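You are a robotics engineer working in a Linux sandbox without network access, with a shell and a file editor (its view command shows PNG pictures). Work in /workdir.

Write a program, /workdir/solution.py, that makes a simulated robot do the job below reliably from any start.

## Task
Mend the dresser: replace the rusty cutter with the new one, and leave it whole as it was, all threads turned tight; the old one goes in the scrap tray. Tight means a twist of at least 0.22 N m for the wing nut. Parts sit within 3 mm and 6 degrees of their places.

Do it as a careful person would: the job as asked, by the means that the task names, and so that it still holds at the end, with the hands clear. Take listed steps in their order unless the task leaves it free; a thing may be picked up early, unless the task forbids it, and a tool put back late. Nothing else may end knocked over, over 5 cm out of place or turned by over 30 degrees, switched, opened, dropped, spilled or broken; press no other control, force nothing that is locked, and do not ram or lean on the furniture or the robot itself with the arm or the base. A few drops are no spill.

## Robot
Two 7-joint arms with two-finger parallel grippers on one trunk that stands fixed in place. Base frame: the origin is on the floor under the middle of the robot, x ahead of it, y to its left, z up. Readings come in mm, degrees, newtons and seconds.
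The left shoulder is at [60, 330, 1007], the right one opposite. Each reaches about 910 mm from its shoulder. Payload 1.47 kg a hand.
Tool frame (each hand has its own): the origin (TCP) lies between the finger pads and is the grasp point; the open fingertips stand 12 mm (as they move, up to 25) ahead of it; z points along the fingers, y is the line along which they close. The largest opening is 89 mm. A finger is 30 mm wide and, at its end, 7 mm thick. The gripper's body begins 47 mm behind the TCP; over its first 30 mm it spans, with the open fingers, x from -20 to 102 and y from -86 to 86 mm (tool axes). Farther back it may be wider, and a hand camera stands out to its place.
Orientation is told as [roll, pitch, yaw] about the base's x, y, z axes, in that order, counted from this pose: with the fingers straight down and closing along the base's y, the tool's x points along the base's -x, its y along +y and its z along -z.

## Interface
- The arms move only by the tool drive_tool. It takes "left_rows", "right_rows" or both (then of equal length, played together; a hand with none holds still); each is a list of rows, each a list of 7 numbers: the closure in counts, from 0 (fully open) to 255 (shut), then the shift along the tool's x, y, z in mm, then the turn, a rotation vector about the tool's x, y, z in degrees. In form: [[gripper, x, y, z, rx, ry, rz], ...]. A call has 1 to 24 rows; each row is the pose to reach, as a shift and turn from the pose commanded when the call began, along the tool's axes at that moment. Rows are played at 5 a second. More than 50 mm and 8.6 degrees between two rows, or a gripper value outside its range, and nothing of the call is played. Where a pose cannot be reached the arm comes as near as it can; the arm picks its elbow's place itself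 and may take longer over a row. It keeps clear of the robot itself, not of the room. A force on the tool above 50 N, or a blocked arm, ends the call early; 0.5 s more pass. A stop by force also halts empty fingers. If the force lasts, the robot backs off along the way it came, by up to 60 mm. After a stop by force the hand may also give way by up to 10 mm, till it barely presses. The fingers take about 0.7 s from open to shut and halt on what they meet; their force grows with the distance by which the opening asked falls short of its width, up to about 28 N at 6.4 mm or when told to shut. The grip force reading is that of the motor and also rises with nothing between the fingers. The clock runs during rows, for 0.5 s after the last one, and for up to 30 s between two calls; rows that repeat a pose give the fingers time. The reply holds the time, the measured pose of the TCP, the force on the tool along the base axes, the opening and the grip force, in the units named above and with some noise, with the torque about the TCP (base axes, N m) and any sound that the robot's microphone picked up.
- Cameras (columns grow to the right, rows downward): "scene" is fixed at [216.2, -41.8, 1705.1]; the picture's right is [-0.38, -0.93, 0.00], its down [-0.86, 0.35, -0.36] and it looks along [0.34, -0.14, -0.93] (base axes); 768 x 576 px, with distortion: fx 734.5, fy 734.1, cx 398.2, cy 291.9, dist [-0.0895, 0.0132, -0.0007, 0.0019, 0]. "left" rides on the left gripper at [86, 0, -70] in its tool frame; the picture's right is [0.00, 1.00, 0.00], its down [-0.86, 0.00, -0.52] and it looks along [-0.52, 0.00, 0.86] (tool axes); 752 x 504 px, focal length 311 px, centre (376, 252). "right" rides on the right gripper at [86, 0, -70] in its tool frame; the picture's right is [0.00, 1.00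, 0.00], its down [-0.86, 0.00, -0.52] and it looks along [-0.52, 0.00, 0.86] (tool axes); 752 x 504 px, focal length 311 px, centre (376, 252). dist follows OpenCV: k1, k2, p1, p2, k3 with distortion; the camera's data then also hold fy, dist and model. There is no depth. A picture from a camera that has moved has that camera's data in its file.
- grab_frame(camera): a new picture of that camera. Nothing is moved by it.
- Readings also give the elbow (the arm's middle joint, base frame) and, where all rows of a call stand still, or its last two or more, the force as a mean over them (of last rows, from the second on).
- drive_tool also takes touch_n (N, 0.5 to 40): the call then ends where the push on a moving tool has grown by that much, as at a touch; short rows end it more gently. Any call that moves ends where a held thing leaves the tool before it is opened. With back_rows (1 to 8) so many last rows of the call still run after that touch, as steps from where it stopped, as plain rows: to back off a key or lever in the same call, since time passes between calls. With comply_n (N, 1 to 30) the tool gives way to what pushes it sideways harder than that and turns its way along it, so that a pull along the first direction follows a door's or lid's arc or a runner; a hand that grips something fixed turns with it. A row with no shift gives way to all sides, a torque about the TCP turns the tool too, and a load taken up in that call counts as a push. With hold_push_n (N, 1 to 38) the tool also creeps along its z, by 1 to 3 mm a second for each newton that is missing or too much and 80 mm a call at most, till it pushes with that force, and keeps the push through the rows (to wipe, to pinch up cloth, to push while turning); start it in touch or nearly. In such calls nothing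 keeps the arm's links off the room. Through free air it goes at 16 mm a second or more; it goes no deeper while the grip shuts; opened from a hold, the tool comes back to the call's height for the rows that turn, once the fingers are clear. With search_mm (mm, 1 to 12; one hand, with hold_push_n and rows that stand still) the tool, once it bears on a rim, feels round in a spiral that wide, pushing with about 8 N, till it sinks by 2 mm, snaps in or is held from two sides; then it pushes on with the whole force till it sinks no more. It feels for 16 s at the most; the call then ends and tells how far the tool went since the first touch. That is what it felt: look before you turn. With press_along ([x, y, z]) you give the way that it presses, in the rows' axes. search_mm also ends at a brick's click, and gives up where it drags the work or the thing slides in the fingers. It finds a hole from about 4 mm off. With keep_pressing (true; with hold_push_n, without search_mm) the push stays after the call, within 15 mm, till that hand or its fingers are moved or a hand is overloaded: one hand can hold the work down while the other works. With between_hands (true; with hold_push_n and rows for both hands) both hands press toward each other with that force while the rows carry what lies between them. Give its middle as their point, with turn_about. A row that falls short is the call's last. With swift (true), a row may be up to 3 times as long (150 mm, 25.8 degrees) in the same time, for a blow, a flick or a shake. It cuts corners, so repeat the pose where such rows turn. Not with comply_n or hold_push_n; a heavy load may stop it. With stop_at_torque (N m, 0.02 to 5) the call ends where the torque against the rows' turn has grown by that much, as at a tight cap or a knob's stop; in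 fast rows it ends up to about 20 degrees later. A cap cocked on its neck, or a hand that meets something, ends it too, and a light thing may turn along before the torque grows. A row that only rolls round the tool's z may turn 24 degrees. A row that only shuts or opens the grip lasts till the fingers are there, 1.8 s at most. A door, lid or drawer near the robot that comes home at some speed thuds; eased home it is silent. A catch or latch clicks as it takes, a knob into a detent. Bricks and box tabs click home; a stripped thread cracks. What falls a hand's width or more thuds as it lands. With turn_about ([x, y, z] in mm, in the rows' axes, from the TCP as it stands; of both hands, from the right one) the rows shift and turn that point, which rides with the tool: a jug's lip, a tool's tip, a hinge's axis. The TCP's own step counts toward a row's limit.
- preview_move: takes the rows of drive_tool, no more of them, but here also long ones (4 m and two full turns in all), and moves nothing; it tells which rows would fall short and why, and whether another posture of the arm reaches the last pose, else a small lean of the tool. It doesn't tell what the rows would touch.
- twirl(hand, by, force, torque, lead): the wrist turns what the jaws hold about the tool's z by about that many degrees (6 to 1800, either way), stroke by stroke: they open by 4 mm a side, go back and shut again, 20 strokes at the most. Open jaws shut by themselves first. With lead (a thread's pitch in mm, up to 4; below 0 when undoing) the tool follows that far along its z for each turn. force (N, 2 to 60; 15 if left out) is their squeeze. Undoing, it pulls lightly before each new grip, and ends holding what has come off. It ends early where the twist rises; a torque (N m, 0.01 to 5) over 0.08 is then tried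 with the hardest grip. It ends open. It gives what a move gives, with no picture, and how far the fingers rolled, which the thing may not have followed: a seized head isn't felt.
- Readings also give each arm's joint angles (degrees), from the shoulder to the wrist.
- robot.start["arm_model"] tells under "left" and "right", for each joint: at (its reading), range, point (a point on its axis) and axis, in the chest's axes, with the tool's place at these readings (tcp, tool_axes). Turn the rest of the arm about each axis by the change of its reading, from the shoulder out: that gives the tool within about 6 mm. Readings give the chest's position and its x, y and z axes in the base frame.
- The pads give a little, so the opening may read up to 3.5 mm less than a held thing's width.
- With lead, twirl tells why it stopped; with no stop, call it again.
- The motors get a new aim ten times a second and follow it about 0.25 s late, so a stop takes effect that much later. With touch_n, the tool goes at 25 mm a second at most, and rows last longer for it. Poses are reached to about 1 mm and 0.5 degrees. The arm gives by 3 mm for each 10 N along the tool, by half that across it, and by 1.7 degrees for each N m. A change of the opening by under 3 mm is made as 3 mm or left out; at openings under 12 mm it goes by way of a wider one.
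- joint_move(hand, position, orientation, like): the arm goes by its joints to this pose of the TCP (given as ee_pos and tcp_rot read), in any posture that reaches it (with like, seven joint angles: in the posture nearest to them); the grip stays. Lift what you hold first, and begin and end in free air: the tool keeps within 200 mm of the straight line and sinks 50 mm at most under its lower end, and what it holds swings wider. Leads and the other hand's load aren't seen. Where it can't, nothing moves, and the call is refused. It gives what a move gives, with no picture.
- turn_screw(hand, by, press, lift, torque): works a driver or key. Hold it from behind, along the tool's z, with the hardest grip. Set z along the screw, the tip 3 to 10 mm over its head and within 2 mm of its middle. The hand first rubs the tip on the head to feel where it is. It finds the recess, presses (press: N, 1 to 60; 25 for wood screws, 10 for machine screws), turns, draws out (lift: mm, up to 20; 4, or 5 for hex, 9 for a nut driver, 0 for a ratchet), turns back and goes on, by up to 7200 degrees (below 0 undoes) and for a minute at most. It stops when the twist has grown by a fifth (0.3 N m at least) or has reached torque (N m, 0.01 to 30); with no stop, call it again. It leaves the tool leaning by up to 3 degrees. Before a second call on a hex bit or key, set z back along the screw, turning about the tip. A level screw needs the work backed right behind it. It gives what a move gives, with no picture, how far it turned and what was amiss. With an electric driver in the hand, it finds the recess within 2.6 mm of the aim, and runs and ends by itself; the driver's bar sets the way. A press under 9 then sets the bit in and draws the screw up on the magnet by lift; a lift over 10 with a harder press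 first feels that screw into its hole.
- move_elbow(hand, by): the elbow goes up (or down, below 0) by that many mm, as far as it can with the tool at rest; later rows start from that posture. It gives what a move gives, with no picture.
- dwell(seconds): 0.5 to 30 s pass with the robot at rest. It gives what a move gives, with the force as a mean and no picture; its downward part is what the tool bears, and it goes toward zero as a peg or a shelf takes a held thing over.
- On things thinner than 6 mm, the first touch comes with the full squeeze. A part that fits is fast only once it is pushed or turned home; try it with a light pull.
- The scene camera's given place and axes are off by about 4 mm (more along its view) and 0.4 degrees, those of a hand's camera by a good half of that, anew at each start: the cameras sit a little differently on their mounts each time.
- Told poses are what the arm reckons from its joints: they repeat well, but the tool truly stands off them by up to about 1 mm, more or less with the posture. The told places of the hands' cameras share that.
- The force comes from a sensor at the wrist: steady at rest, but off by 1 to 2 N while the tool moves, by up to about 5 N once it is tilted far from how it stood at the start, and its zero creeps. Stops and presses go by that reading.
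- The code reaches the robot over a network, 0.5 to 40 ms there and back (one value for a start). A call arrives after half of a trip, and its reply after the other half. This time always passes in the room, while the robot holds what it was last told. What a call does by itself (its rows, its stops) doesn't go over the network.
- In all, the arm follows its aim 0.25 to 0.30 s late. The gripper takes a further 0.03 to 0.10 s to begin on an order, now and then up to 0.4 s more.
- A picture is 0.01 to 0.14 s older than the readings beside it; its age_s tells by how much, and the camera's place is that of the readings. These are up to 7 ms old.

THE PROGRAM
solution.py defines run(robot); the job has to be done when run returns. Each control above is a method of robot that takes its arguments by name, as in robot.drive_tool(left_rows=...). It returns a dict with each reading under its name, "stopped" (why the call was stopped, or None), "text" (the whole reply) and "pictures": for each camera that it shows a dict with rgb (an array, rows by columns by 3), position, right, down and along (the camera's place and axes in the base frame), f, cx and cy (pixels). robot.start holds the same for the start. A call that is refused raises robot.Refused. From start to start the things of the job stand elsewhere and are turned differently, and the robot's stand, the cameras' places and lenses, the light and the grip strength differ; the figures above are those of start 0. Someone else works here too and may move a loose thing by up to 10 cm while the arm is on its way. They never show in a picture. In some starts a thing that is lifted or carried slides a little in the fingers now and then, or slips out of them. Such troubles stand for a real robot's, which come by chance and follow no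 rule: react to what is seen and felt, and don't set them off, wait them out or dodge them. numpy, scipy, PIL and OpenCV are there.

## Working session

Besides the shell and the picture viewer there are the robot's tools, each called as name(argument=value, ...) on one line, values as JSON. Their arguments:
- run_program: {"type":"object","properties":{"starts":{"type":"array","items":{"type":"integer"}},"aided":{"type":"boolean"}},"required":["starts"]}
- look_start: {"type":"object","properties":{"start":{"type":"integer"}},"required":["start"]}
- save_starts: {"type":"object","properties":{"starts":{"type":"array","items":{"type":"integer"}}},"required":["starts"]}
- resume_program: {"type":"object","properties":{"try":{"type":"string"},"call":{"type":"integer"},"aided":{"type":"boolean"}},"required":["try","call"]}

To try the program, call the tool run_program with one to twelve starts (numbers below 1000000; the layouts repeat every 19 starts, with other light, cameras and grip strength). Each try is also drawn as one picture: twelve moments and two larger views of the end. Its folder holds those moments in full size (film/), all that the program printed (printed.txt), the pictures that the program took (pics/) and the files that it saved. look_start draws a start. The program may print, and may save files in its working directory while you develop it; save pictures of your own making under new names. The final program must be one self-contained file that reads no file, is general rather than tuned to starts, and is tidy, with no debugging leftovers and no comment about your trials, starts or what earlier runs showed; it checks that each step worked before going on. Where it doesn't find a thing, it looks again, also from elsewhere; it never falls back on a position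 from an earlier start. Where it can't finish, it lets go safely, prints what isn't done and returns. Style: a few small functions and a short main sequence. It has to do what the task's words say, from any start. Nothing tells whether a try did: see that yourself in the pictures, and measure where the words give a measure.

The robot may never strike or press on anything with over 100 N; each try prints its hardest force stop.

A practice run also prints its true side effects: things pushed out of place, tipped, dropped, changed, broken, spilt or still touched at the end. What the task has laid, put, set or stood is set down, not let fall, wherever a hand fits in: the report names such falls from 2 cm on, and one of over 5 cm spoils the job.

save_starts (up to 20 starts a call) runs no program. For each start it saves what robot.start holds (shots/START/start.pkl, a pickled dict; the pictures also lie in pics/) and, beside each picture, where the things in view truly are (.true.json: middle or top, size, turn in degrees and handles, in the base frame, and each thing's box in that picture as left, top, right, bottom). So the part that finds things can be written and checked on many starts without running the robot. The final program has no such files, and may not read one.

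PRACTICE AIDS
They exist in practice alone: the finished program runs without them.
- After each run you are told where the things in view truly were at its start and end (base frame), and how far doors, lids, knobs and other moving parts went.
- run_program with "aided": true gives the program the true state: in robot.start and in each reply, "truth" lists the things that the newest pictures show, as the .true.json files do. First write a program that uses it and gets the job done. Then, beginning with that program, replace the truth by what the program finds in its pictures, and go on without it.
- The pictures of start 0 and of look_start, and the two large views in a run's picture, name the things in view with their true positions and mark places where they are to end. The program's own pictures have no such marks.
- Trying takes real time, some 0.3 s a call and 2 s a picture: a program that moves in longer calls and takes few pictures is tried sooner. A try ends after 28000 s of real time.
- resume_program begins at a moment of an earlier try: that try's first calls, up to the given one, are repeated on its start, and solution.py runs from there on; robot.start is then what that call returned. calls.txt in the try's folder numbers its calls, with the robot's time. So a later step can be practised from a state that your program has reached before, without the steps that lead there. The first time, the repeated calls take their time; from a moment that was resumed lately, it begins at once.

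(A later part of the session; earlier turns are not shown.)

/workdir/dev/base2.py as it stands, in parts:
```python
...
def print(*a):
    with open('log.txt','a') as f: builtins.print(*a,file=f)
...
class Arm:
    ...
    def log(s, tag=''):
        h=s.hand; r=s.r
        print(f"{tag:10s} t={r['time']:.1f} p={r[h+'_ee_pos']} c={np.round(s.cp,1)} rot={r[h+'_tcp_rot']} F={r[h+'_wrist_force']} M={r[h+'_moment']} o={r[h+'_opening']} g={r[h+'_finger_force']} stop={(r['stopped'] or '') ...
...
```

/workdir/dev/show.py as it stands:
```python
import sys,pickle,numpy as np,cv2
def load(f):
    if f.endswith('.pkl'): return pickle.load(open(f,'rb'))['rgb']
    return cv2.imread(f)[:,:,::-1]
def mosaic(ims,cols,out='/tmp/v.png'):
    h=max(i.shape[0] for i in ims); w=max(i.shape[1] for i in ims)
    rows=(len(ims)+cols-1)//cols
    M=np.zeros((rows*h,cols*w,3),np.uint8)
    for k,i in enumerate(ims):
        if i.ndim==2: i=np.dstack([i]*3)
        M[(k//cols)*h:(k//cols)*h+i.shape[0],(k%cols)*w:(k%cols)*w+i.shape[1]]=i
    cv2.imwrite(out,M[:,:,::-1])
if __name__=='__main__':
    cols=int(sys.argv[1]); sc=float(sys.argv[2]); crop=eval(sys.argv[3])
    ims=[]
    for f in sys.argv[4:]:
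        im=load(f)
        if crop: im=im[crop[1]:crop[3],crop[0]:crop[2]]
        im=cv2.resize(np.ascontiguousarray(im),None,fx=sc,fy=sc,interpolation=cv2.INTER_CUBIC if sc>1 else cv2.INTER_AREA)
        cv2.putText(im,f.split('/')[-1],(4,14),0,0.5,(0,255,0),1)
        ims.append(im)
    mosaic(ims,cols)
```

```bash
cd /workdir; python3 -c "
import pickle,numpy as np
for i in range(19):
    s=pickle.load(open(f'shots/{i}/start.pkl','rb'))
    print(i,np.round(s['right_ee_pos']),np.round(s['right_elbow']),np.round(s['right_joint angles']),'| L',np.round(s['left_elbow']),np.round(s['left_joint angles']))
"; for s in 6 5 0; do echo == $s; grep -E "held (plate|nut)|grip|set " runs/011_start$s/log.txt | cut -c1-120 | grep -v old | head -16; done 2>&1 | grep -E "==|plate"
```

```text
0 [ 374. -380. 1070.] [   3. -180. 1258.] [-59. -41.  34. 128.  22.  88. 148.] | L [  71.  315. 1304.] [  36.   -7.    6.  107.    1.   80. -138.]
1 [ 351. -302. 1108.] [ -31. -164. 1237.] [-52. -48.  34. 123.  25.  98. 155.] | L [  47.  354. 1303.] [  46.  -15.   -8.  115.   -2.   80. -141.]
2 [ 395. -505. 1090.] [  57. -248. 1293.] [-68. -24.  32. 116.  12.  85. 140.] | L [ 137.  279. 1290.] [  25.    8.   15.   87.   -2.   85. -140.]
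3 [ 366. -406. 1140.] [  20. -192. 1268.] [-63. -37.  31. 115.  18.  98. 145.] | L [  93.  297. 1301.] [  39.   -1.    6.   91.    0.   90. -136.]
4 [ 414. -344. 1074.] [  13. -206. 1274.] [-55. -34.  39. 122.  20.  86. 158.] | L [ 122.  285. 1295.] [  33.    5.    4.  104.   -0.   72. -143.]
5 [ 356. -340. 1100.] [ -18. -169. 1245.] [-55. -45.  33. 125.  23.  95. 151.] | L [  40.  341. 1304.] [  42.  -14.    6.  103.    1.   92. -132.]
6 [ 416. -424. 1043.] [  53. -200. 1275.] [-71. -32.  44. 125.  22.  81. 144.] | L [ 102.  302. 1300.] [  29.   -0.    4.  106.    0.   74. -147.]
7 [ 454. -430. 1050.] [  66. -250. 1294.] [-67. -21.  44. 118.  15.  78. 153.] | L [  53.  330. 1305.] [  35.  -11.    4.  114.    1.   77. -142.]
8 [ 422. -315. 1049.] [   8. -213. 1276.] [-50. -32.  41. 125.  21.  81. 162.] | L [  48.  352. 1304.] [  46.  -15.   -8.  108.   -2.   86. -142.]
9 [ 357. -480. 1086.] [  32. -210. 1278.] [-65. -33.  28. 123.  15.  87. 138.] | L [  74.  307. 1303.] [  50.   -5.    4.   93.    0.   92. -126.]
10 [ 367. -282. 1096.] [ -32. -414. 1277.] [  35.  -34.  -18.  125.  -10.   88. -160.] | L [  44.  341. 1304.] [  44.  -14.    4.  102.    1.   92. -132.]
11 [ 314. -234. 1142.] [ -47. -421. 1270.] [  37.  -38.  -10.  120.   -6.   97. -151.] | L [ 134.  283. 1292.] [  22.    7.   17.   88.   -2.   85. -141.]
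12 [ 400. -412. 1073.] [  27. -209. 1277.] [-61. -33.  35. 123.  18.  85. 148.] | L [ 108.  279. 1296.] [  42.    3.    7.  100.   -0.   77. -131.]
13 [ 471. -319. 1038.] [  51. -244. 1292.] [-56. -22.  49. 118.  17.  77. 167.] | L [  49.  336. 1304.] [  36.  -13.    2.  105.    0.   88. -143.]
14 [ 425. -318. 1092.] [  16. -216. 1279.] [-53. -31.  40. 117.  20.  88. 163.] | L [  69.  321. 1304.] [  40.   -8.    1.  104.    0.   84. -139.]
15 [ 392. -490. 1054.] [  51. -233. 1288.] [-68. -27.  33. 124.  15.  80. 140.] | L [ 132.  278. 1291.] [  31.    7.    8.   91.   -1.   82. -141.]
16 [ 424. -324. 1050.] [  16. -202. 1272.] [-56. -34.  43. 124.  22.  82. 160.] | L [  52.  345. 1304.] [  44.  -13.   -5.  107.   -1.   86. -141.]
17 [ 391. -507. 1088.] [  57. -246. 1292.] [-69. -24.  32. 116.  13.  84. 140.] | L [  73.  309. 1304.] [  49.   -5.    4.   94.    0.   92. -126.]
18 [ 421. -371. 1073.] [  27. -211. 1278.] [-59. -32.  40. 121.  20.  85. 154.] | L [  41.  340. 1304.] [  43.  -14.    6.  103.    1.   92. -132.]
== 6
   held plate True rel [-0.6 -0.2 22.9] yaw -90.0 tool -90.0 tilt 0 [610.0, -180.0, 828.0] o 30.0 28.5
   held plate True rel [-0.9 -0.2 23.1] yaw -90.0 tool -90.0 tilt 0 [610.0, -181.0, 857.0] o 30.0 27.9
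   held plate True rel [-0.9 -0.  23. ] yaw -90.0 tool -90.0 tilt 0 [520.0, -59.0, 793.0] o 30.0 27.8
set plate  t=148.8 p=[520.9, -57.8, 786.9] c=[520.  -58.  786.9] rot=[0.1, -0.1, -90.0] F=[-0.1, -0.3, 0.2] M=[0.05, -0.
grip plate t=219.2 p=[520.8, -58.8, 786.4] c=[521.  -59.  786.3] rot=[0.0, 0.0, -90.0] F=[0.0, -0.2, -0.1] M=[0.04, 0.02
   held plate False rel [-54.2  37.2  22.4] yaw -90.0 tool -90.0 tilt 0 [558.0, -113.0, 764.0] o 0.0 19.9
grip plate t=230.3 p=[558.4, -112.5, 831.5] c=[ 558.  -113.   831.5] rot=[0.0, 0.2, -90.0] F=[-0.1, -0.3, 0.0] M=[0.06, 
   held plate False rel [-0.7 -0.4 67.5] yaw -90.0 tool -90.0 tilt 0 [558.0, -113.0, 764.0] o 0.0 22.7
grip plate t=240.8 p=[558.6, -112.8, 830.9] c=[ 558.  -113.   831.4] rot=[0.1, -0.1, -90.1] F=[-0.1, -0.1, -0.1] M=[0.02
   held plate False rel [-0.1 -0.7 66.9] yaw -90.0 tool -90.1 tilt 0 [558.0, -113.0, 764.0] o 0.0 21.0
grip plate t=251.1 p=[558.1, -112.3, 831.1] c=[ 558.  -113.   831.4] rot=[-0.1, 0.1, -90.1] F=[-0.1, -0.3, -0.1] M=[0.04
   held plate False rel [-0.8  0.  67.1] yaw -90.0 tool -90.1 tilt 0 [558.0, -113.0, 764.0] o 0.0 21.4
== 5
   held plate True rel [ 0.2 -0.3 22. ] yaw -90.0 tool -90.1 tilt 0 [560.0, -180.0, 828.0] o 30.1 27.0
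   held plate True rel [-0.3 -0.2 22.4] yaw -90.0 tool -90.1 tilt 0 [560.0, -181.0, 858.0] o 30.1 26.5
   held plate True rel [ 0.8  0.4 22.4] yaw -90.0 tool -90.1 tilt 0 [380.0, -57.0, 794.0] o 30.1 26.7
set plate  t=164.0 p=[379.7, -57.7, 786.1] c=[380.  -58.  786.1] rot=[0.1, 0.1, -90.1] F=[0.2, 0.8, 0.3] M=[-0.1, 0.02, 
grip plate t=234.1 p=[379.8, -56.8, 786.6] c=[380.  -56.9 786.4] rot=[-0.1, 0.4, -89.8] F=[0.5, 0.2, 0.3] M=[0.0, 0.04, 
   held plate True rel [-0.4  0.2 22.6] yaw -90.0 tool -89.8 tilt 0 [380.0, -57.0, 764.0] o 30.1 26.4
   held plate True rel [-0.7  0.6 22.2] yaw -90.0 tool -89.9 tilt 0 [381.0, -58.0, 863.0] o 30.1 26.8
   held plate True rel [-1.6 -0.3 24.6] yaw -90.0 tool -89.8 tilt 3 [560.0, -181.0, 860.0] o 30.1 27.7
== 0
   held plate True rel [-0.2  0.2 21.8] yaw -90.0 tool -90.2 tilt 0 [610.0, -130.0, 828.0] o 30.0 28.0
   held plate True rel [-0.6 -0.  22.1] yaw -90.0 tool -90.1 tilt 0 [610.0, -131.0, 858.0] o 30.0 27.9
   held plate True rel [-0.1 -0.4 22. ] yaw -90.0 tool -90.1 tilt 0 [520.0, -49.0, 794.0] o 30.0 28.0
set plate  t=151.0 p=[520.1, -47.2, 785.6] c=[520.  -48.  785.6] rot=[-0.2, -0.1, -90.1] F=[0.4, -0.1, 0.0] M=[0.0, 0.05
grip plate t=221.9 p=[520.4, -46.8, 785.9] c=[520.1 -47.  786.2] rot=[-0.2, 0.0, -89.8] F=[0.5, 0.0, -0.4] M=[0.0, 0.05,
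   held plate True rel [-0.2  0.7 21.9] yaw -90.0 tool -89.8 tilt 0 [521.0, -47.0, 764.0] o 30.0 27.9
   held plate True rel [ 0.1  0.2 22.3] yaw -90.0 tool -89.9 tilt 0 [520.0, -47.0, 863.0] o 30.0 27.9
   held plate True rel [-0.5  0.5 22.7] yaw -90.0 tool -89.9 tilt 2 [610.0, -131.0, 862.0] o 30.0 27.5
```

```bash
cd /workdir/dev; cat > kin.py <<'EOF'
import pickle,numpy as np
from scipy.spatial.transform import Rotation as Rot
from scipy.optimize import least_squares
np.set_printoptions(suppress=True,linewidth=200)
M=pickle.load(open('../shots/0/start.pkl','rb'))['arm_model']['right']
R0=np.diag([-1.,1,-1]); C=np.array([0,0,1007.])
def fk(q):
    R=np.eye(3); t=np.zeros(3); pts=[]
    for a,p,ax,qq in zip(M['at'],M['point'],M['axis'],q):
        p=np.array(p); pts.append(R@p+t+C)
        Ri=Rot.from_rotvec(np.array(ax)/np.linalg.norm(ax)*(qq-a),degrees=True).as_matrix()
        t=R@(p-Ri@p)+t; R=R@Ri
    return R@np.array(M['tcp'])+t+C, R@np.array(M['tool_axes']).T, pts
def down(y): return Rot.from_euler('z',y,degrees=True).as_matrix()@R0
def ik(p,R,like):
    def f(q):
        a,b,_=fk(q); return np.r_[a-p,5*Rot.from_matrix(b@R.T).as_rotvec(degrees=True),0.02*(q-like)]
    return least_squares(f,np.array(like,float)).x
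def side(q):
    p,_,pts=fk(q); d=(p-pts[0])[:2]; d/=np.linalg.norm(d); e=pts[3]-pts[0]; return d[0]*e[1]-d[1]*e[0]
if __name__=='__main__':
    for P in [(345,-265,800),(370,-100,1050),(400,0,800),(510,-148,880),(510,-248,880),(450,-380,800),(620,-370,800),(710,-148,880),(750,-250,800),(560,0,800)]:
        for yaw in (30,330):
            like=np.array([-70,-38,80,120,40,65,160-yaw]); q=ik(np.array(P),down(yaw),like)
            print(P,yaw,np.round(q),np.round(fk(q)[2][3]),round(side(q)))
    for i in (0,2,10,11):
        s=pickle.load(open(f'../shots/{i}/start.pkl','rb')); p=np.array(s['right_ee_pos']); q0=np.array(s['right_joint angles'])
        p1=np.array([p[0],max(p[1],-280),p[2]]); q0=ik(p1,down(0),q0)
        q1=ik(np.array([400,-200,1080]),down(270),np.array([-70,-38,80,120,40,65,-110]))
        print(i,[ (np.round(fk(q0+(q1-q0)*f)[0]).astype(int).tolist()) for f in np.linspace(0,1,6)])
EOF
python3 kin.py
```

```text
(345, -265, 800) 30 [-54. -43.  76. 160.  58.  51. 121.] [ -10. -145. 1230.] 196
(345, -265, 800) 330 [ -54.  -43.   76.  160.   58.   51. -179.] [ -10. -145. 1230.] 196
(370, -100, 1050) 30 [-48. -50.  57. 118.  40.  94. 149.] [ -45. -145. 1216.] 211
(370, -100, 1050) 330 [ -48.  -50.   57.  118.   40.   94. -151.] [ -45. -145. 1216.] 211
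(400, 0, 800) 30 [-67. -50. 104. 123.  60.  60. 154.] [  14.  -96. 1185.] 200
(400, 0, 800) 330 [ -67.  -50.  104.  123.   60.   60. -146.] [  14.  -96. 1185.] 200
(510, -148, 880) 30 [-86. -44.  96. 118.  48.  67. 138.] [  96. -121. 1216.] 180
(510, -148, 880) 330 [ -86.  -44.   96.  118.   48.   67. -162.] [  96. -121. 1216.] 180
(510, -248, 880) 30 [-90. -39.  92. 124.  45.  63. 128.] [ 114. -145. 1234.] 172
(510, -248, 880) 330 [ -90.  -39.   92.  124.   45.   63. -172.] [ 114. -145. 1234.] 172
(450, -380, 800) 30 [-103.  -36.   97.  141.   52.   48.  105.] [ 149. -169. 1241.] 171
(450, -380, 800) 330 [-103.  -36.   97.  141.   52.   48. -195.] [ 149. -169. 1241.] 171
(620, -370, 800) 30 [-130.  -58.  110.  102.   60.   67.  111.] [ 264. -164. 1146.] 181
(620, -370, 800) 330 [-130.  -58.  110.  102.   60.   67. -189.] [ 264. -164. 1146.] 181
(710, -148, 880) 30 [-133.  -66.  111.   59.   59.   86.  143.] [ 285. -164. 1110.] 99
(710, -148, 880) 330 [-133.  -66.  111.   59.   59.   86. -157.] [ 285. -164. 1110.] 99
(750, -250, 800) 30 [-146.  -74.  114.   54.   63.   81.  135.] [ 326. -211. 1066.] 88
(750, -250, 800) 330 [-146.  -74.  114.   54.   63.   81. -165.] [ 326. -211. 1066.] 88
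(560, 0, 800) 30 [-99. -62. 112.  91.  61.  70. 151.] [ 149.  -72. 1126.] 166
(560, 0, 800) 330 [ -99.  -62.  112.   91.   61.   70. -149.] [ 149.  -72. 1126.] 166
0 [[375, -280, 1070], [381, -265, 1073], [386, -249, 1076], [391, -233, 1078], [396, -217, 1079], [400, -200, 1080]]
2 [[395, -280, 1090], [397, -264, 1089], [398, -248, 1088], [399, -232, 1086], [400, -216, 1083], [400, -200, 1080]]
10 [[367, -280, 1096], [351, -272, 1129], [342, -253, 1148], [346, -229, 1146], [367, -209, 1124], [400, -200, 1080]]
11 [[314, -234, 1142], [305, -226, 1159], [308, -212, 1162], [326, -197, 1150], [358, -191, 1122], [400, -200, 1080]]
```

```bash
cd /workdir/dev; cat > ortho.py <<'EOF'
import pickle,sys,numpy as np,cv2
def proj(d,P):
    q=(P-d['position'])@np.array([d['right'],d['down'],d['along']]).T
    return q[...,:2]/q[...,2:]*d['f']+[d['cx'],d['cy']]
def plane(d,O,U,V,ur,vr,s=10,gain=1.5,grid=5):
    u=np.arange(ur[0],ur[1],1/s); v=np.arange(vr[0],vr[1],1/s)
    P=np.array(O,float)+u[None,:,None]*np.array(U)+v[:,None,None]*np.array(V)
    uv=(proj(d,P)-0.5).astype(np.float32)
    im=cv2.remap(d['rgb'],uv[...,0],uv[...,1],cv2.INTER_CUBIC)
    im=(255*np.clip(im/255.*gain,0,1)**0.8).astype(np.uint8)
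    for a in range(int(np.ceil(ur[0]/grid))*grid,int(ur[1]),grid):
        for b in range(int(np.ceil(vr[0]/grid))*grid,int(vr[1]),grid):
            cv2.circle(im,(int((a-ur[0])*s),int((b-vr[0])*s)),2 if a%10 or b%10 else 3,(0,255,0) if a and b else (0,255,255),-1)
    return im
EOF
python3 - <<'EOF'
from ortho import *; from show import mosaic
import glob
L=lambda f:pickle.load(open(glob.glob(f)[0],'rb'))
a=plane(L('../runs/011_start0/*new_near.pkl'),[471,-222,780] if 0 else [t['centre'][:2]+[780] for t in L('../runs/011_start0/*new_near.pkl')['truth'] if t['name']=='new cutter'][0],[1,0,0],[0,-1,0],(-25,25),(-30,25),s=12,gain=1.2)
b=plane(L('../runs/003_start0/a2.pkl'),[610-2.2,-148,832],[0,1,0],[0,0,-1],(-25,25),(-30,25),s=12)
c=plane(L('../runs/005_start0/plate_table.pkl'),[481,-48,768],[1,0,0],[0,-1,0],(-25,25),(-58,22),s=8.2)
d=plane(L('../runs/005_start0/bare1.pkl'),[610+15,-148,832],[0,-1,0],[0,0,-1],(-80,30),(-20,80),s=5.4)
e=plane(L('../runs/005_start0/bare1.pkl'),[610,-148,832],[0,-1,0],[0,0,-1],(-55,20),(-25,40),s=8)
f=plane(L('../runs/005_start0/nut_table.pkl'),[481,-130,770],[1,0,0],[0,-1,0],(-25,25),(-25,30),s=12)
mosaic([a,b,c,d,e,f],3)
EOF
```

```text
(no output)
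```

View /tmp/v.png

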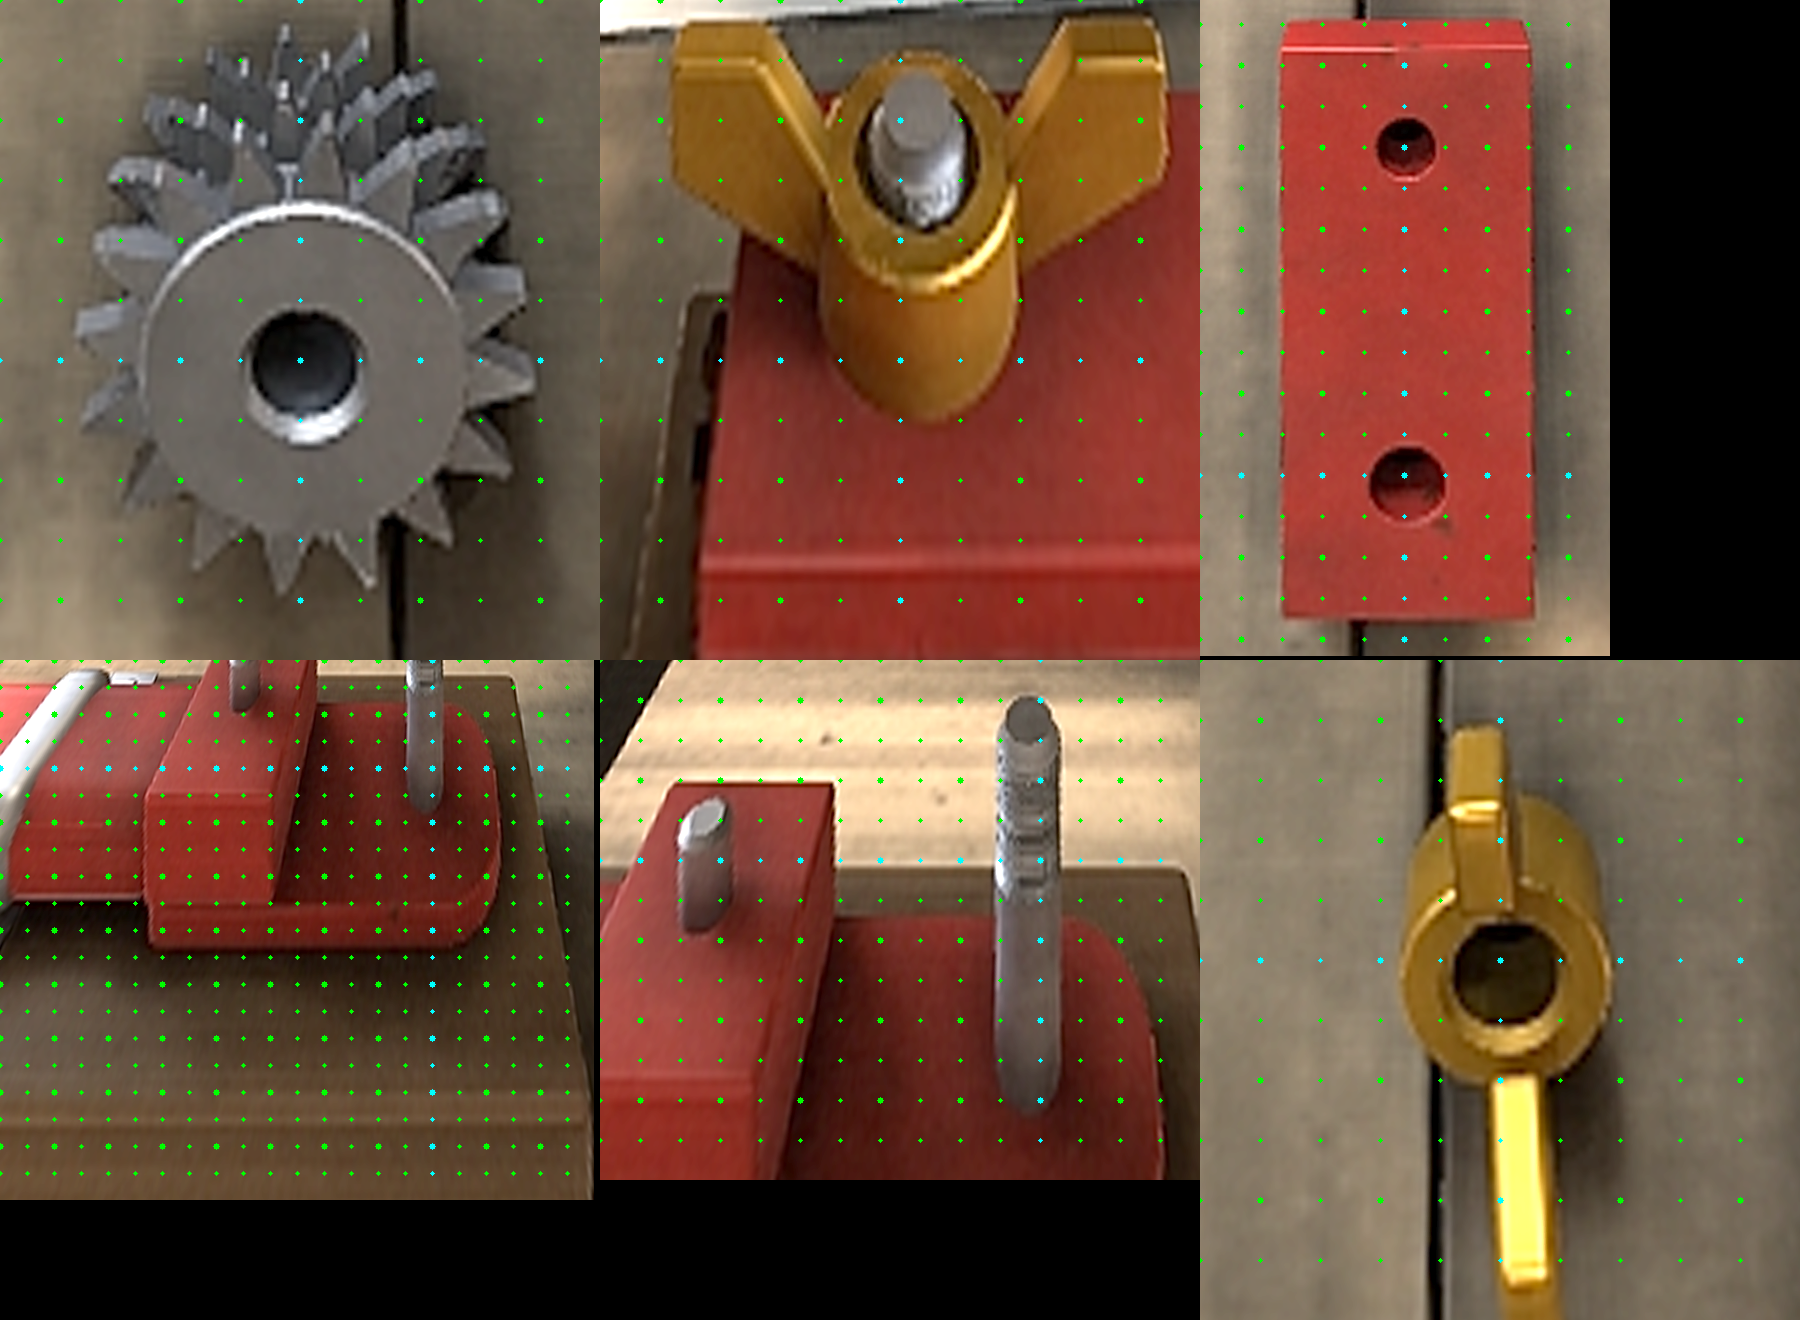

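```bash
cd /workdir/dev; cat > cols.py <<'EOF'
import pickle,glob,numpy as np,cv2
from ortho import proj
import show
from scipy.spatial.transform import Rotation as Rot
def samp(d,P,ch):
    uv=proj(d,P).astype(int); ok=(uv[:,0]>0)&(uv[:,0]<751)&(uv[:,1]>0)&(uv[:,1]<305)
    return ch[uv[ok,1],uv[ok,0]]
rng=np.random.default_rng(0)
img=np.full((900,1200,3),255,np.uint8)
col={'wood':(150,120,60),'new cutter':(0,0,255),'rusty cutter':(200,0,200),'wing nut':(220,200,0),'side plate':(255,0,0),'scrap tray':(0,200,255)}
for run in sorted(glob.glob('../runs/008_*')+glob.glob('../runs/011_*')):
    d=pickle.load(open(glob.glob(run+'/*surveyB.pkl')[0],'rb'))
    S=[t for t in d['truth'] if t['name']=='side plate'][0]['centre']
    def chroma(d):
        c=np.log(cv2.GaussianBlur(d['rgb'].astype(np.float32),(0,0),1)+4); return np.dstack([c[...,0]-c[...,1],c[...,2]-c[...,1],c[...,1]])
    P=np.c_[S[0]+rng.uniform(-200,-40,2000),S[1]+rng.uniform(-100,150,2000),np.full(2000,760)]
    w=np.median(samp(d,P,chroma(d)),0); print(run[8:],np.round(w[:2],2),int(np.exp(w[2])),end='; ')
    for f in sorted(glob.glob(run+'/*.pkl')):
        if not any(k in f for k in('survey','over','near','set')): continue
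        d=pickle.load(open(f,'rb')); ch=chroma(d); pts={'wood':P[:40]}
        for t in d['truth']:
            if t['name'] in col and 'centre' in t and t['tilt']==0 and t['foot_top_z'][0]<770:
                a=rng.uniform(0,6.28,30); c=np.array(t['centre'])
                r,z={'new cutter':(9,10),'rusty cutter':(9,10),'wing nut':(6.5,-1),'side plate':(8,4),'scrap tray':(35,-10)}[t['name']]
                pts[t['name']]=c+np.c_[r*np.cos(a),r*np.sin(a),np.full(30,z)]
        for k,p in pts.items():
            for v in samp(d,p,ch)-w:
                cv2.circle(img,(int(300+v[0]*500),int(300-v[1]*350)),1,col[k],-1)
for u in np.arange(-.5,1.8,.25): cv2.line(img,(int(300+u*500),0),(int(300+u*500),900),(200,200,200)); cv2.putText(img,str(u),(int(300+u*500),12),0,.4,(0,0,0))
for v in np.arange(-1.5,1,.25): cv2.line(img,(0,int(300-v*350)),(1200,int(300-v*350)),(200,200,200)); cv2.putText(img,str(v),(0,int(300-v*350)),0,.4,(0,0,0))
show.mosaic([img],1)
EOF
python3 cols.py
```

```text
008_start1 [ 0.1  -0.14] 123; 008_start2 [ 0.16 -0.23] 115; 008_start3 [ 0.12 -0.18] 90; 008_start4 [ 0.16 -0.24] 131; 011_start0 [ 0.18 -0.25] 97; 011_start10 [ 0.17 -0.2 ] 158; 011_start11 [ 0.12 -0.23] 161; 011_start12 [ 0.16 -0.22] 104; 011_start13 [ 0.15 -0.25] 109; 011_start5 [ 0.14 -0.23] 106; 011_start6 [ 0.2  -0.26] 126; 011_start7 [ 0.14 -0.2 ] 113; 011_start8 [ 0.14 -0.23] 97; 011_start9 [ 0.15 -0.23] 137; 
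```

View /tmp/v.png

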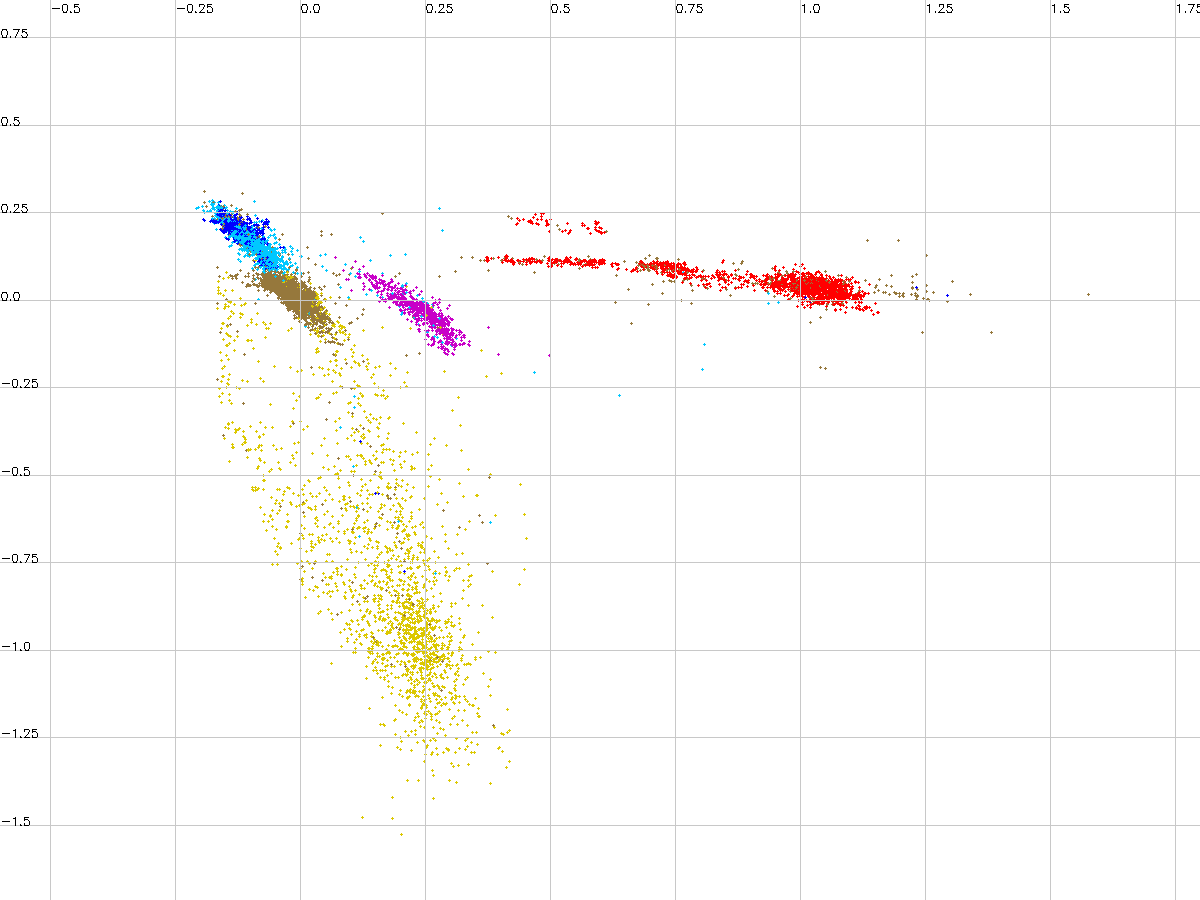

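```bash
cd /workdir; ls; ls dev runs; cat dev/base2.py; cat dev/e6.py
```

```text
dev
pics
runs
shots
solution.py
start0
dev:
base.py
base2.py
cols.py
e1.py
e2.py
e3.py
e4.py
e5.py
e6.py
e7.py
kin.py
ortho.py
show.py

runs:
002_start13
003_start0
004_start0
005_start0
006_start0
007_start0
008_start1
008_start2
008_start3
008_start4
009_start4
010_start4
011_start0
011_start10
011_start11
011_start12
011_start13
011_start5
011_start6
011_start7
011_start8
011_start9
import numpy as np, cv2, pickle
from scipy.spatial.transform import Rotation as Rot
import builtins
def print(*a):
    with open('log.txt','a') as f: builtins.print(*a,file=f)
R0 = np.diag([-1., 1., -1.])
def rpy(r): return Rot.from_euler('xyz', r, degrees=True).as_matrix() @ R0
def rz(a): return Rot.from_euler('z', a, degrees=True).as_matrix()
def down(yaw): return rz(yaw) @ R0
def reach(o): return np.interp(o,[0,10.7,22,33,44,67,89],[24.5,25.1,25.3,24.9,23.8,19.7,12.3])
def counts(o): return float(np.clip(255*(1-o/88.8),0,255))
class Arm:
    def __init__(s, robot, hand, grip=0):
        s.robot, s.hand, s.r = robot, hand, robot.start
        s.grip = grip
        s.cp, s.cR = s.p, s.R
    @property
    def p(s): return np.array(s.r[s.hand+'_ee_pos'], float)
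    @property
    def R(s): return rpy(s.r[s.hand+'_tcp_rot'])
    @property
    def F(s): return np.array(s.r[s.hand+'_wrist_force'], float)
    @property
    def o(s): return s.r[s.hand+'_opening']
    def log(s, tag=''):
        h=s.hand; r=s.r
        print(f"{tag:10s} t={r['time']:.1f} p={r[h+'_ee_pos']} c={np.round(s.cp,1)} rot={r[h+'_tcp_rot']} F={r[h+'_wrist_force']} M={r[h+'_moment']} o={r[h+'_opening']} g={r[h+'_finger_force']} stop={(r['stopped'] or '')[:60]}", *[k+'='+str(v) for k,v in r.items() if not k.startswith(('left','right','chest','text','time','stopped','pictures','truth','arm_model'))])
    def step(s, d, w, n, hold=0, free=True, **kw):
        """d: base shift, w: tool rotvec"""
        dt = s.cR.T @ d
        rows = [[s.grip, *(dt*k/n), *(np.array(w)*k/n)] for k in range(1, n+1)]
        rows += [rows[-1]]*hold
        s.r = s.robot.drive_tool(**{s.hand+'_rows': [[float(v) for v in r] for r in rows]}, **kw)
        f = 1.
        if s.r['stopped']:
            if np.linalg.norm(w) > np.linalg.norm(d):
                f = Rot.from_matrix(s.cR.T @ s.R).as_rotvec(degrees=True) @ w / (np.array(w) @ w)
            elif np.linalg.norm(d) > 0:
                f = (s.p - s.cp) @ d / (d @ d)
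        s.cp = s.cp + f*np.array(d); s.cR = s.cR @ Rot.from_rotvec(f*np.array(w), degrees=True).as_matrix()
        if 'hold_push_n' in kw or 'comply_n' in kw:
            s.cp, s.cR = s.p, s.R
        elif free and not s.r['stopped']:
            s.cp = s.cp + 0.25*(s.p - s.cp)
            s.cR = Rot.from_rotvec(0.25*Rot.from_matrix(s.R @ s.cR.T).as_rotvec()).as_matrix() @ s.cR
        return s.r
    def move(s, p=None, R=None, step=35., turn=8., **kw):
        while True:
            d = np.zeros(3) if p is None else np.array(p, float) - s.cp
            w = np.zeros(3) if R is None else Rot.from_matrix(s.cR.T @ R).as_rotvec(degrees=True)
            n = int(max(1, np.ceil(np.linalg.norm(d)/step), np.ceil(np.linalg.norm(w)/turn)))
            m = min(n, 22, max(1,int(n*80/max(np.linalg.norm(d[:2]),1))))
            f = m/n
            r = s.step(d*f, w*f, m, **kw)
            if not r['stopped'] and not kw and s.hand=='right' and r['right_elbow'][1]<-260: s.r=s.robot.move_elbow(hand='right',by=-15)
            if m == n or r['stopped']: return s.r
    def roll(s, deg, dz=0., turn=22., **kw):
        return s.step(np.array([0,0,dz]), np.array([0,0,-deg]), int(np.ceil(abs(deg)/turn)), **kw)
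    def jaws(s, o=None):
        s.grip = 255 if o is None else counts(o)
        return s.step(np.zeros(3), np.zeros(3), 1, hold=1, free=False)
    def snap(s, name=None, cam=None):
        r = s.robot.grab_frame(camera=cam or s.hand)
        pic = r['pictures'][cam or s.hand]
        d = dict(pic); d['p']=s.p; d['R']=s.R; d['opening']=s.r[s.hand+'_opening']; d['truth']=r.get('truth')
        if name: pickle.dump(d, open(f'{name}.pkl','wb'))
        return d
def things(tr):
    return {t['name']:t for t in tr or [] if 'centre' in t}
def show_truth(tr, names):
    for t in tr or []:
        if t['name'] in names and 'centre' in t: print('      TRUE', t['name'], t['centre'], t.get('yaw'), t.get('tilt'), t.get('foot_top_z'))
NAMES={'nut':'wing nut','plate':'side plate','old':'rusty cutter','new':'new cutter','tray':'scrap tray'}
GRIP={'nut':(17,50,27),'plate':(30,52,26.3),'old':(38,58,28),'new':(38,58,28)}
class Job:
    def __init__(s,robot):
        s.robot=robot; s.T=things(robot.start['truth']); s.n=0
        L=Arm(robot,'left'); L.move([350,330,1100]); s.A=Arm(robot,'right')
    def look(s,tag):
        s.n+=1; d=s.A.snap(f'{s.n:02d}_{tag}'); s.seen=things(d['truth']); s.T.update(s.seen); return d
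    def get(s,k): return s.T[NAMES[k]]
    def yaw_to(s,yaw):
        A=s.A; cur=np.degrees(np.arctan2(-A.cR[1,0],-A.cR[0,0])); cur=(cur+5)%360-5
        if abs(yaw-cur)>20: A.roll(yaw-cur)
        return down(yaw)
    def held(s,k):
        A=s.A; s.look(k+'_held'); t=s.get(k)
        ok=A.o>GRIP[k][0]-5
        print('   held',k,ok,'rel',np.round(A.R.T@(np.array(t['centre'])-A.p),1),'yaw',t['yaw'],'tool',A.r['right_tcp_rot'][2],'tilt',t['tilt'],t['centre'], 'o',A.o, A.r['right_finger_force'])
        if not ok: A.log('LOST')
        return ok
    def carry(s,k,p,R=None):
        A=s.A; A.move(p,R,step=20)
        if A.r['stopped']: print('   STOP',k,A.r['stopped'],[ (a,b) for a,b in A.r.items() if 'sound' in a])
        return not A.r['stopped']
    def put(s,k,xy,z,yaw=270):
        A=s.A
        if not (s.held(k) and s.carry(k,[*xy,A.cp[2]],s.yaw_to(yaw)) and s.carry(k,[*xy,z+GRIP[k][2]+30]) and s.held(k)): return False
        if not s.carry(k,[*xy,z+GRIP[k][2]+10]): return False
        A.move([*xy,z+GRIP[k][2]-8],touch_n=3,step=1.5,free=False); A.log('set '+k)
        A.jaws(GRIP[k][1]); A.move([*xy,z+60]); s.look(k+'_set'); A.move([*xy,880]); return True
    def pick(s,k):
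        A=s.A
        for attempt in range(4):
            t=s.get(k); c=np.array(t['centre'])
            if t['tilt']%180>10 and t['tilt']%180<170: print('   LYING',t); A.jaws(89); A.move([c[0],c[1],880]); s.look(k+'_lying'); return False
            yaw=270 if k in('old','new') else (t['yaw']-150)%180+150
            if k=='new' and c[0]>s.S[0]+30: yaw=40
            if k=='new' and 30<s.S[0]-c[0]<85 and c[1]>s.S[1]-40: yaw=335
            A.jaws(89); A.move([A.cp[0],A.cp[1],885]); R=s.yaw_to(yaw); A.move([c[0],c[1],885],R); s.look(k+'_over')
            A.jaws(GRIP[k][1]+4); A.move([c[0],c[1],825],R,touch_n=8,step=5); s.look(k+'_near')
            if NAMES[k] not in s.seen or np.linalg.norm(np.array(s.get(k)['centre'])-c)>2: print('   MOVED',k,c,s.get(k)['centre']); continue
            A.move([c[0],c[1],t['foot_top_z'][0]+GRIP[k][2]],R,touch_n=5,step=5); A.jaws(); A.log('grip '+k)
            if s.held(k) and s.carry(k,[c[0],c[1],885]) and s.held(k): return True
        return False
    def fit(s,k,z):
        A=s.A; P=s.S+([0,18] if k=='plate' else [0,0])
        if not s.carry(k,[*P,885],s.yaw_to(270)) or not s.held(k): return False
        t=s.get(k); off=np.array(t['centre'])-A.p
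        R=down(270)
        if k=='plate': R=down(270-((t['yaw']+90+90)%180-90))
        xy=P-off[:2]; h=A.p[2]-t['foot_top_z'][0]
        A.move([*xy,851+h],R,step=5); s.look(k+'_aim')
        A.move([*xy,z+h-3],R,touch_n=6,step=1.5 if k!='new' else 2.5,free=False); A.log('fit '+k)
        if A.p[2]-h>z+2:
            A.step(np.zeros(3),np.zeros(3),4,hold_push_n=8,search_mm=4); A.log('search'); print(A.r['stopped'])
        s.look(k+'_fit'); print('    ',s.get(k))
        return A.p[2]-h<z+2
def run(robot):
    J=Job(robot); A=J.A
    S=J.S=np.array(J.get('plate')['centre'][:2])-[0,18]
    A.move([S[0]-120,S[1]-10,1050]); J.look('surveyA')
    A.move([S[0],S[1],890]); J.look('head0')
    for y in (90,180,270):
        A.move([S[0],S[1],885],J.yaw_to(y)); J.look(f'head{y}')
    A.move([S[0]-50,S[1]+60,1010]); J.look('surveyB');  A.move([S[0]-50,S[1]-60,1010]); J.look('surveyC')
    A.move([S[0],S[1],885]); J.yaw_to(90); A.jaws(54); A.move([*S,859.5],down(90),step=6)
    for k in range(16):
        A.jaws(); A.roll(180,dz=0.62,free=False)
        if k>=9:
            z=A.p[2]; A.step(np.array([0,0,3.]),np.zeros(3),2,hold=2,free=False); f=A.F[2]; print('  stroke',k,A.p[2]-z,A.F)
            if A.p[2]-z>1.5 and f>-2: break
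            A.step(np.array([0,0,-3.]),np.zeros(3),1,free=False)
        A.jaws(54); A.roll(-180)
    A.move([*S,885],step=4,free=False); A.log('nut off')
    obst=[(np.array(J.get('tray')['centre'][:2]),75),(np.array(J.get('new')['centre'][:2]),20)]
    def spot():
        C=[S+[x,y] for x in (-90,-120,-150,-180) for y in range(-60,200,20)]
        c=max(C,key=lambda c:min(65,min(np.linalg.norm(c-p)-r for p,r in obst))-0.03*np.linalg.norm(c-S)); obst.append((c,30)); return c
    J.put('nut',spot(),760)
    A.jaws(52); A.move([*(S+[0,18]),885],J.yaw_to(270)); J.look('plate_on'); A.move([*(S+[0,18]),850.3],step=5); A.jaws(); A.log('plate'); J.held('plate')
    J.carry('plate',[*(S+[0,18]),880]); J.put('plate',spot(),760)
    A.jaws(58); A.move([*S,885],J.yaw_to(270)); J.look('old_on'); A.move([*S,832],step=8); A.jaws(); A.log('old'); J.held('old')
    A.move([*S,882],step=5,free=False)
    for k in range(3):
        t=J.get('tray'); yaw=(t['yaw']-225)%90+225
        if J.put('old',t['centre'][:2],764,yaw) or not J.pick('old'): break
    A.jaws(89); A.move([*S,885],J.yaw_to(270)); J.look('bare')
    for k,z in (('new',804),('plate',824),('nut',839.5)):
        for attempt in range(3):
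            if not J.pick(k): return
            if J.fit(k,z): break
        else: return
        if k!='nut': A.jaws(GRIP[k][1]); A.move([A.cp[0],A.cp[1],885],step=10); J.look(k+'_done')
    for k in range(18):
        A.roll(-180,dz=-0.62,free=False,turn=12,stop_at_torque=0.15); A.log(f'turn{k}')
        if A.r['stopped']: break
        A.jaws(54); A.roll(180); A.jaws()
    for k in range(8):
        A.step(np.zeros(3),np.array([0,0,4.]),2,hold=4,free=False); A.log('tighten')
        if A.r['right_moment'][2]>0.4: break
    J.look('tight'); print(J.get('nut'))
    A.jaws(60); A.move([*S,900]); J.look('end')
```

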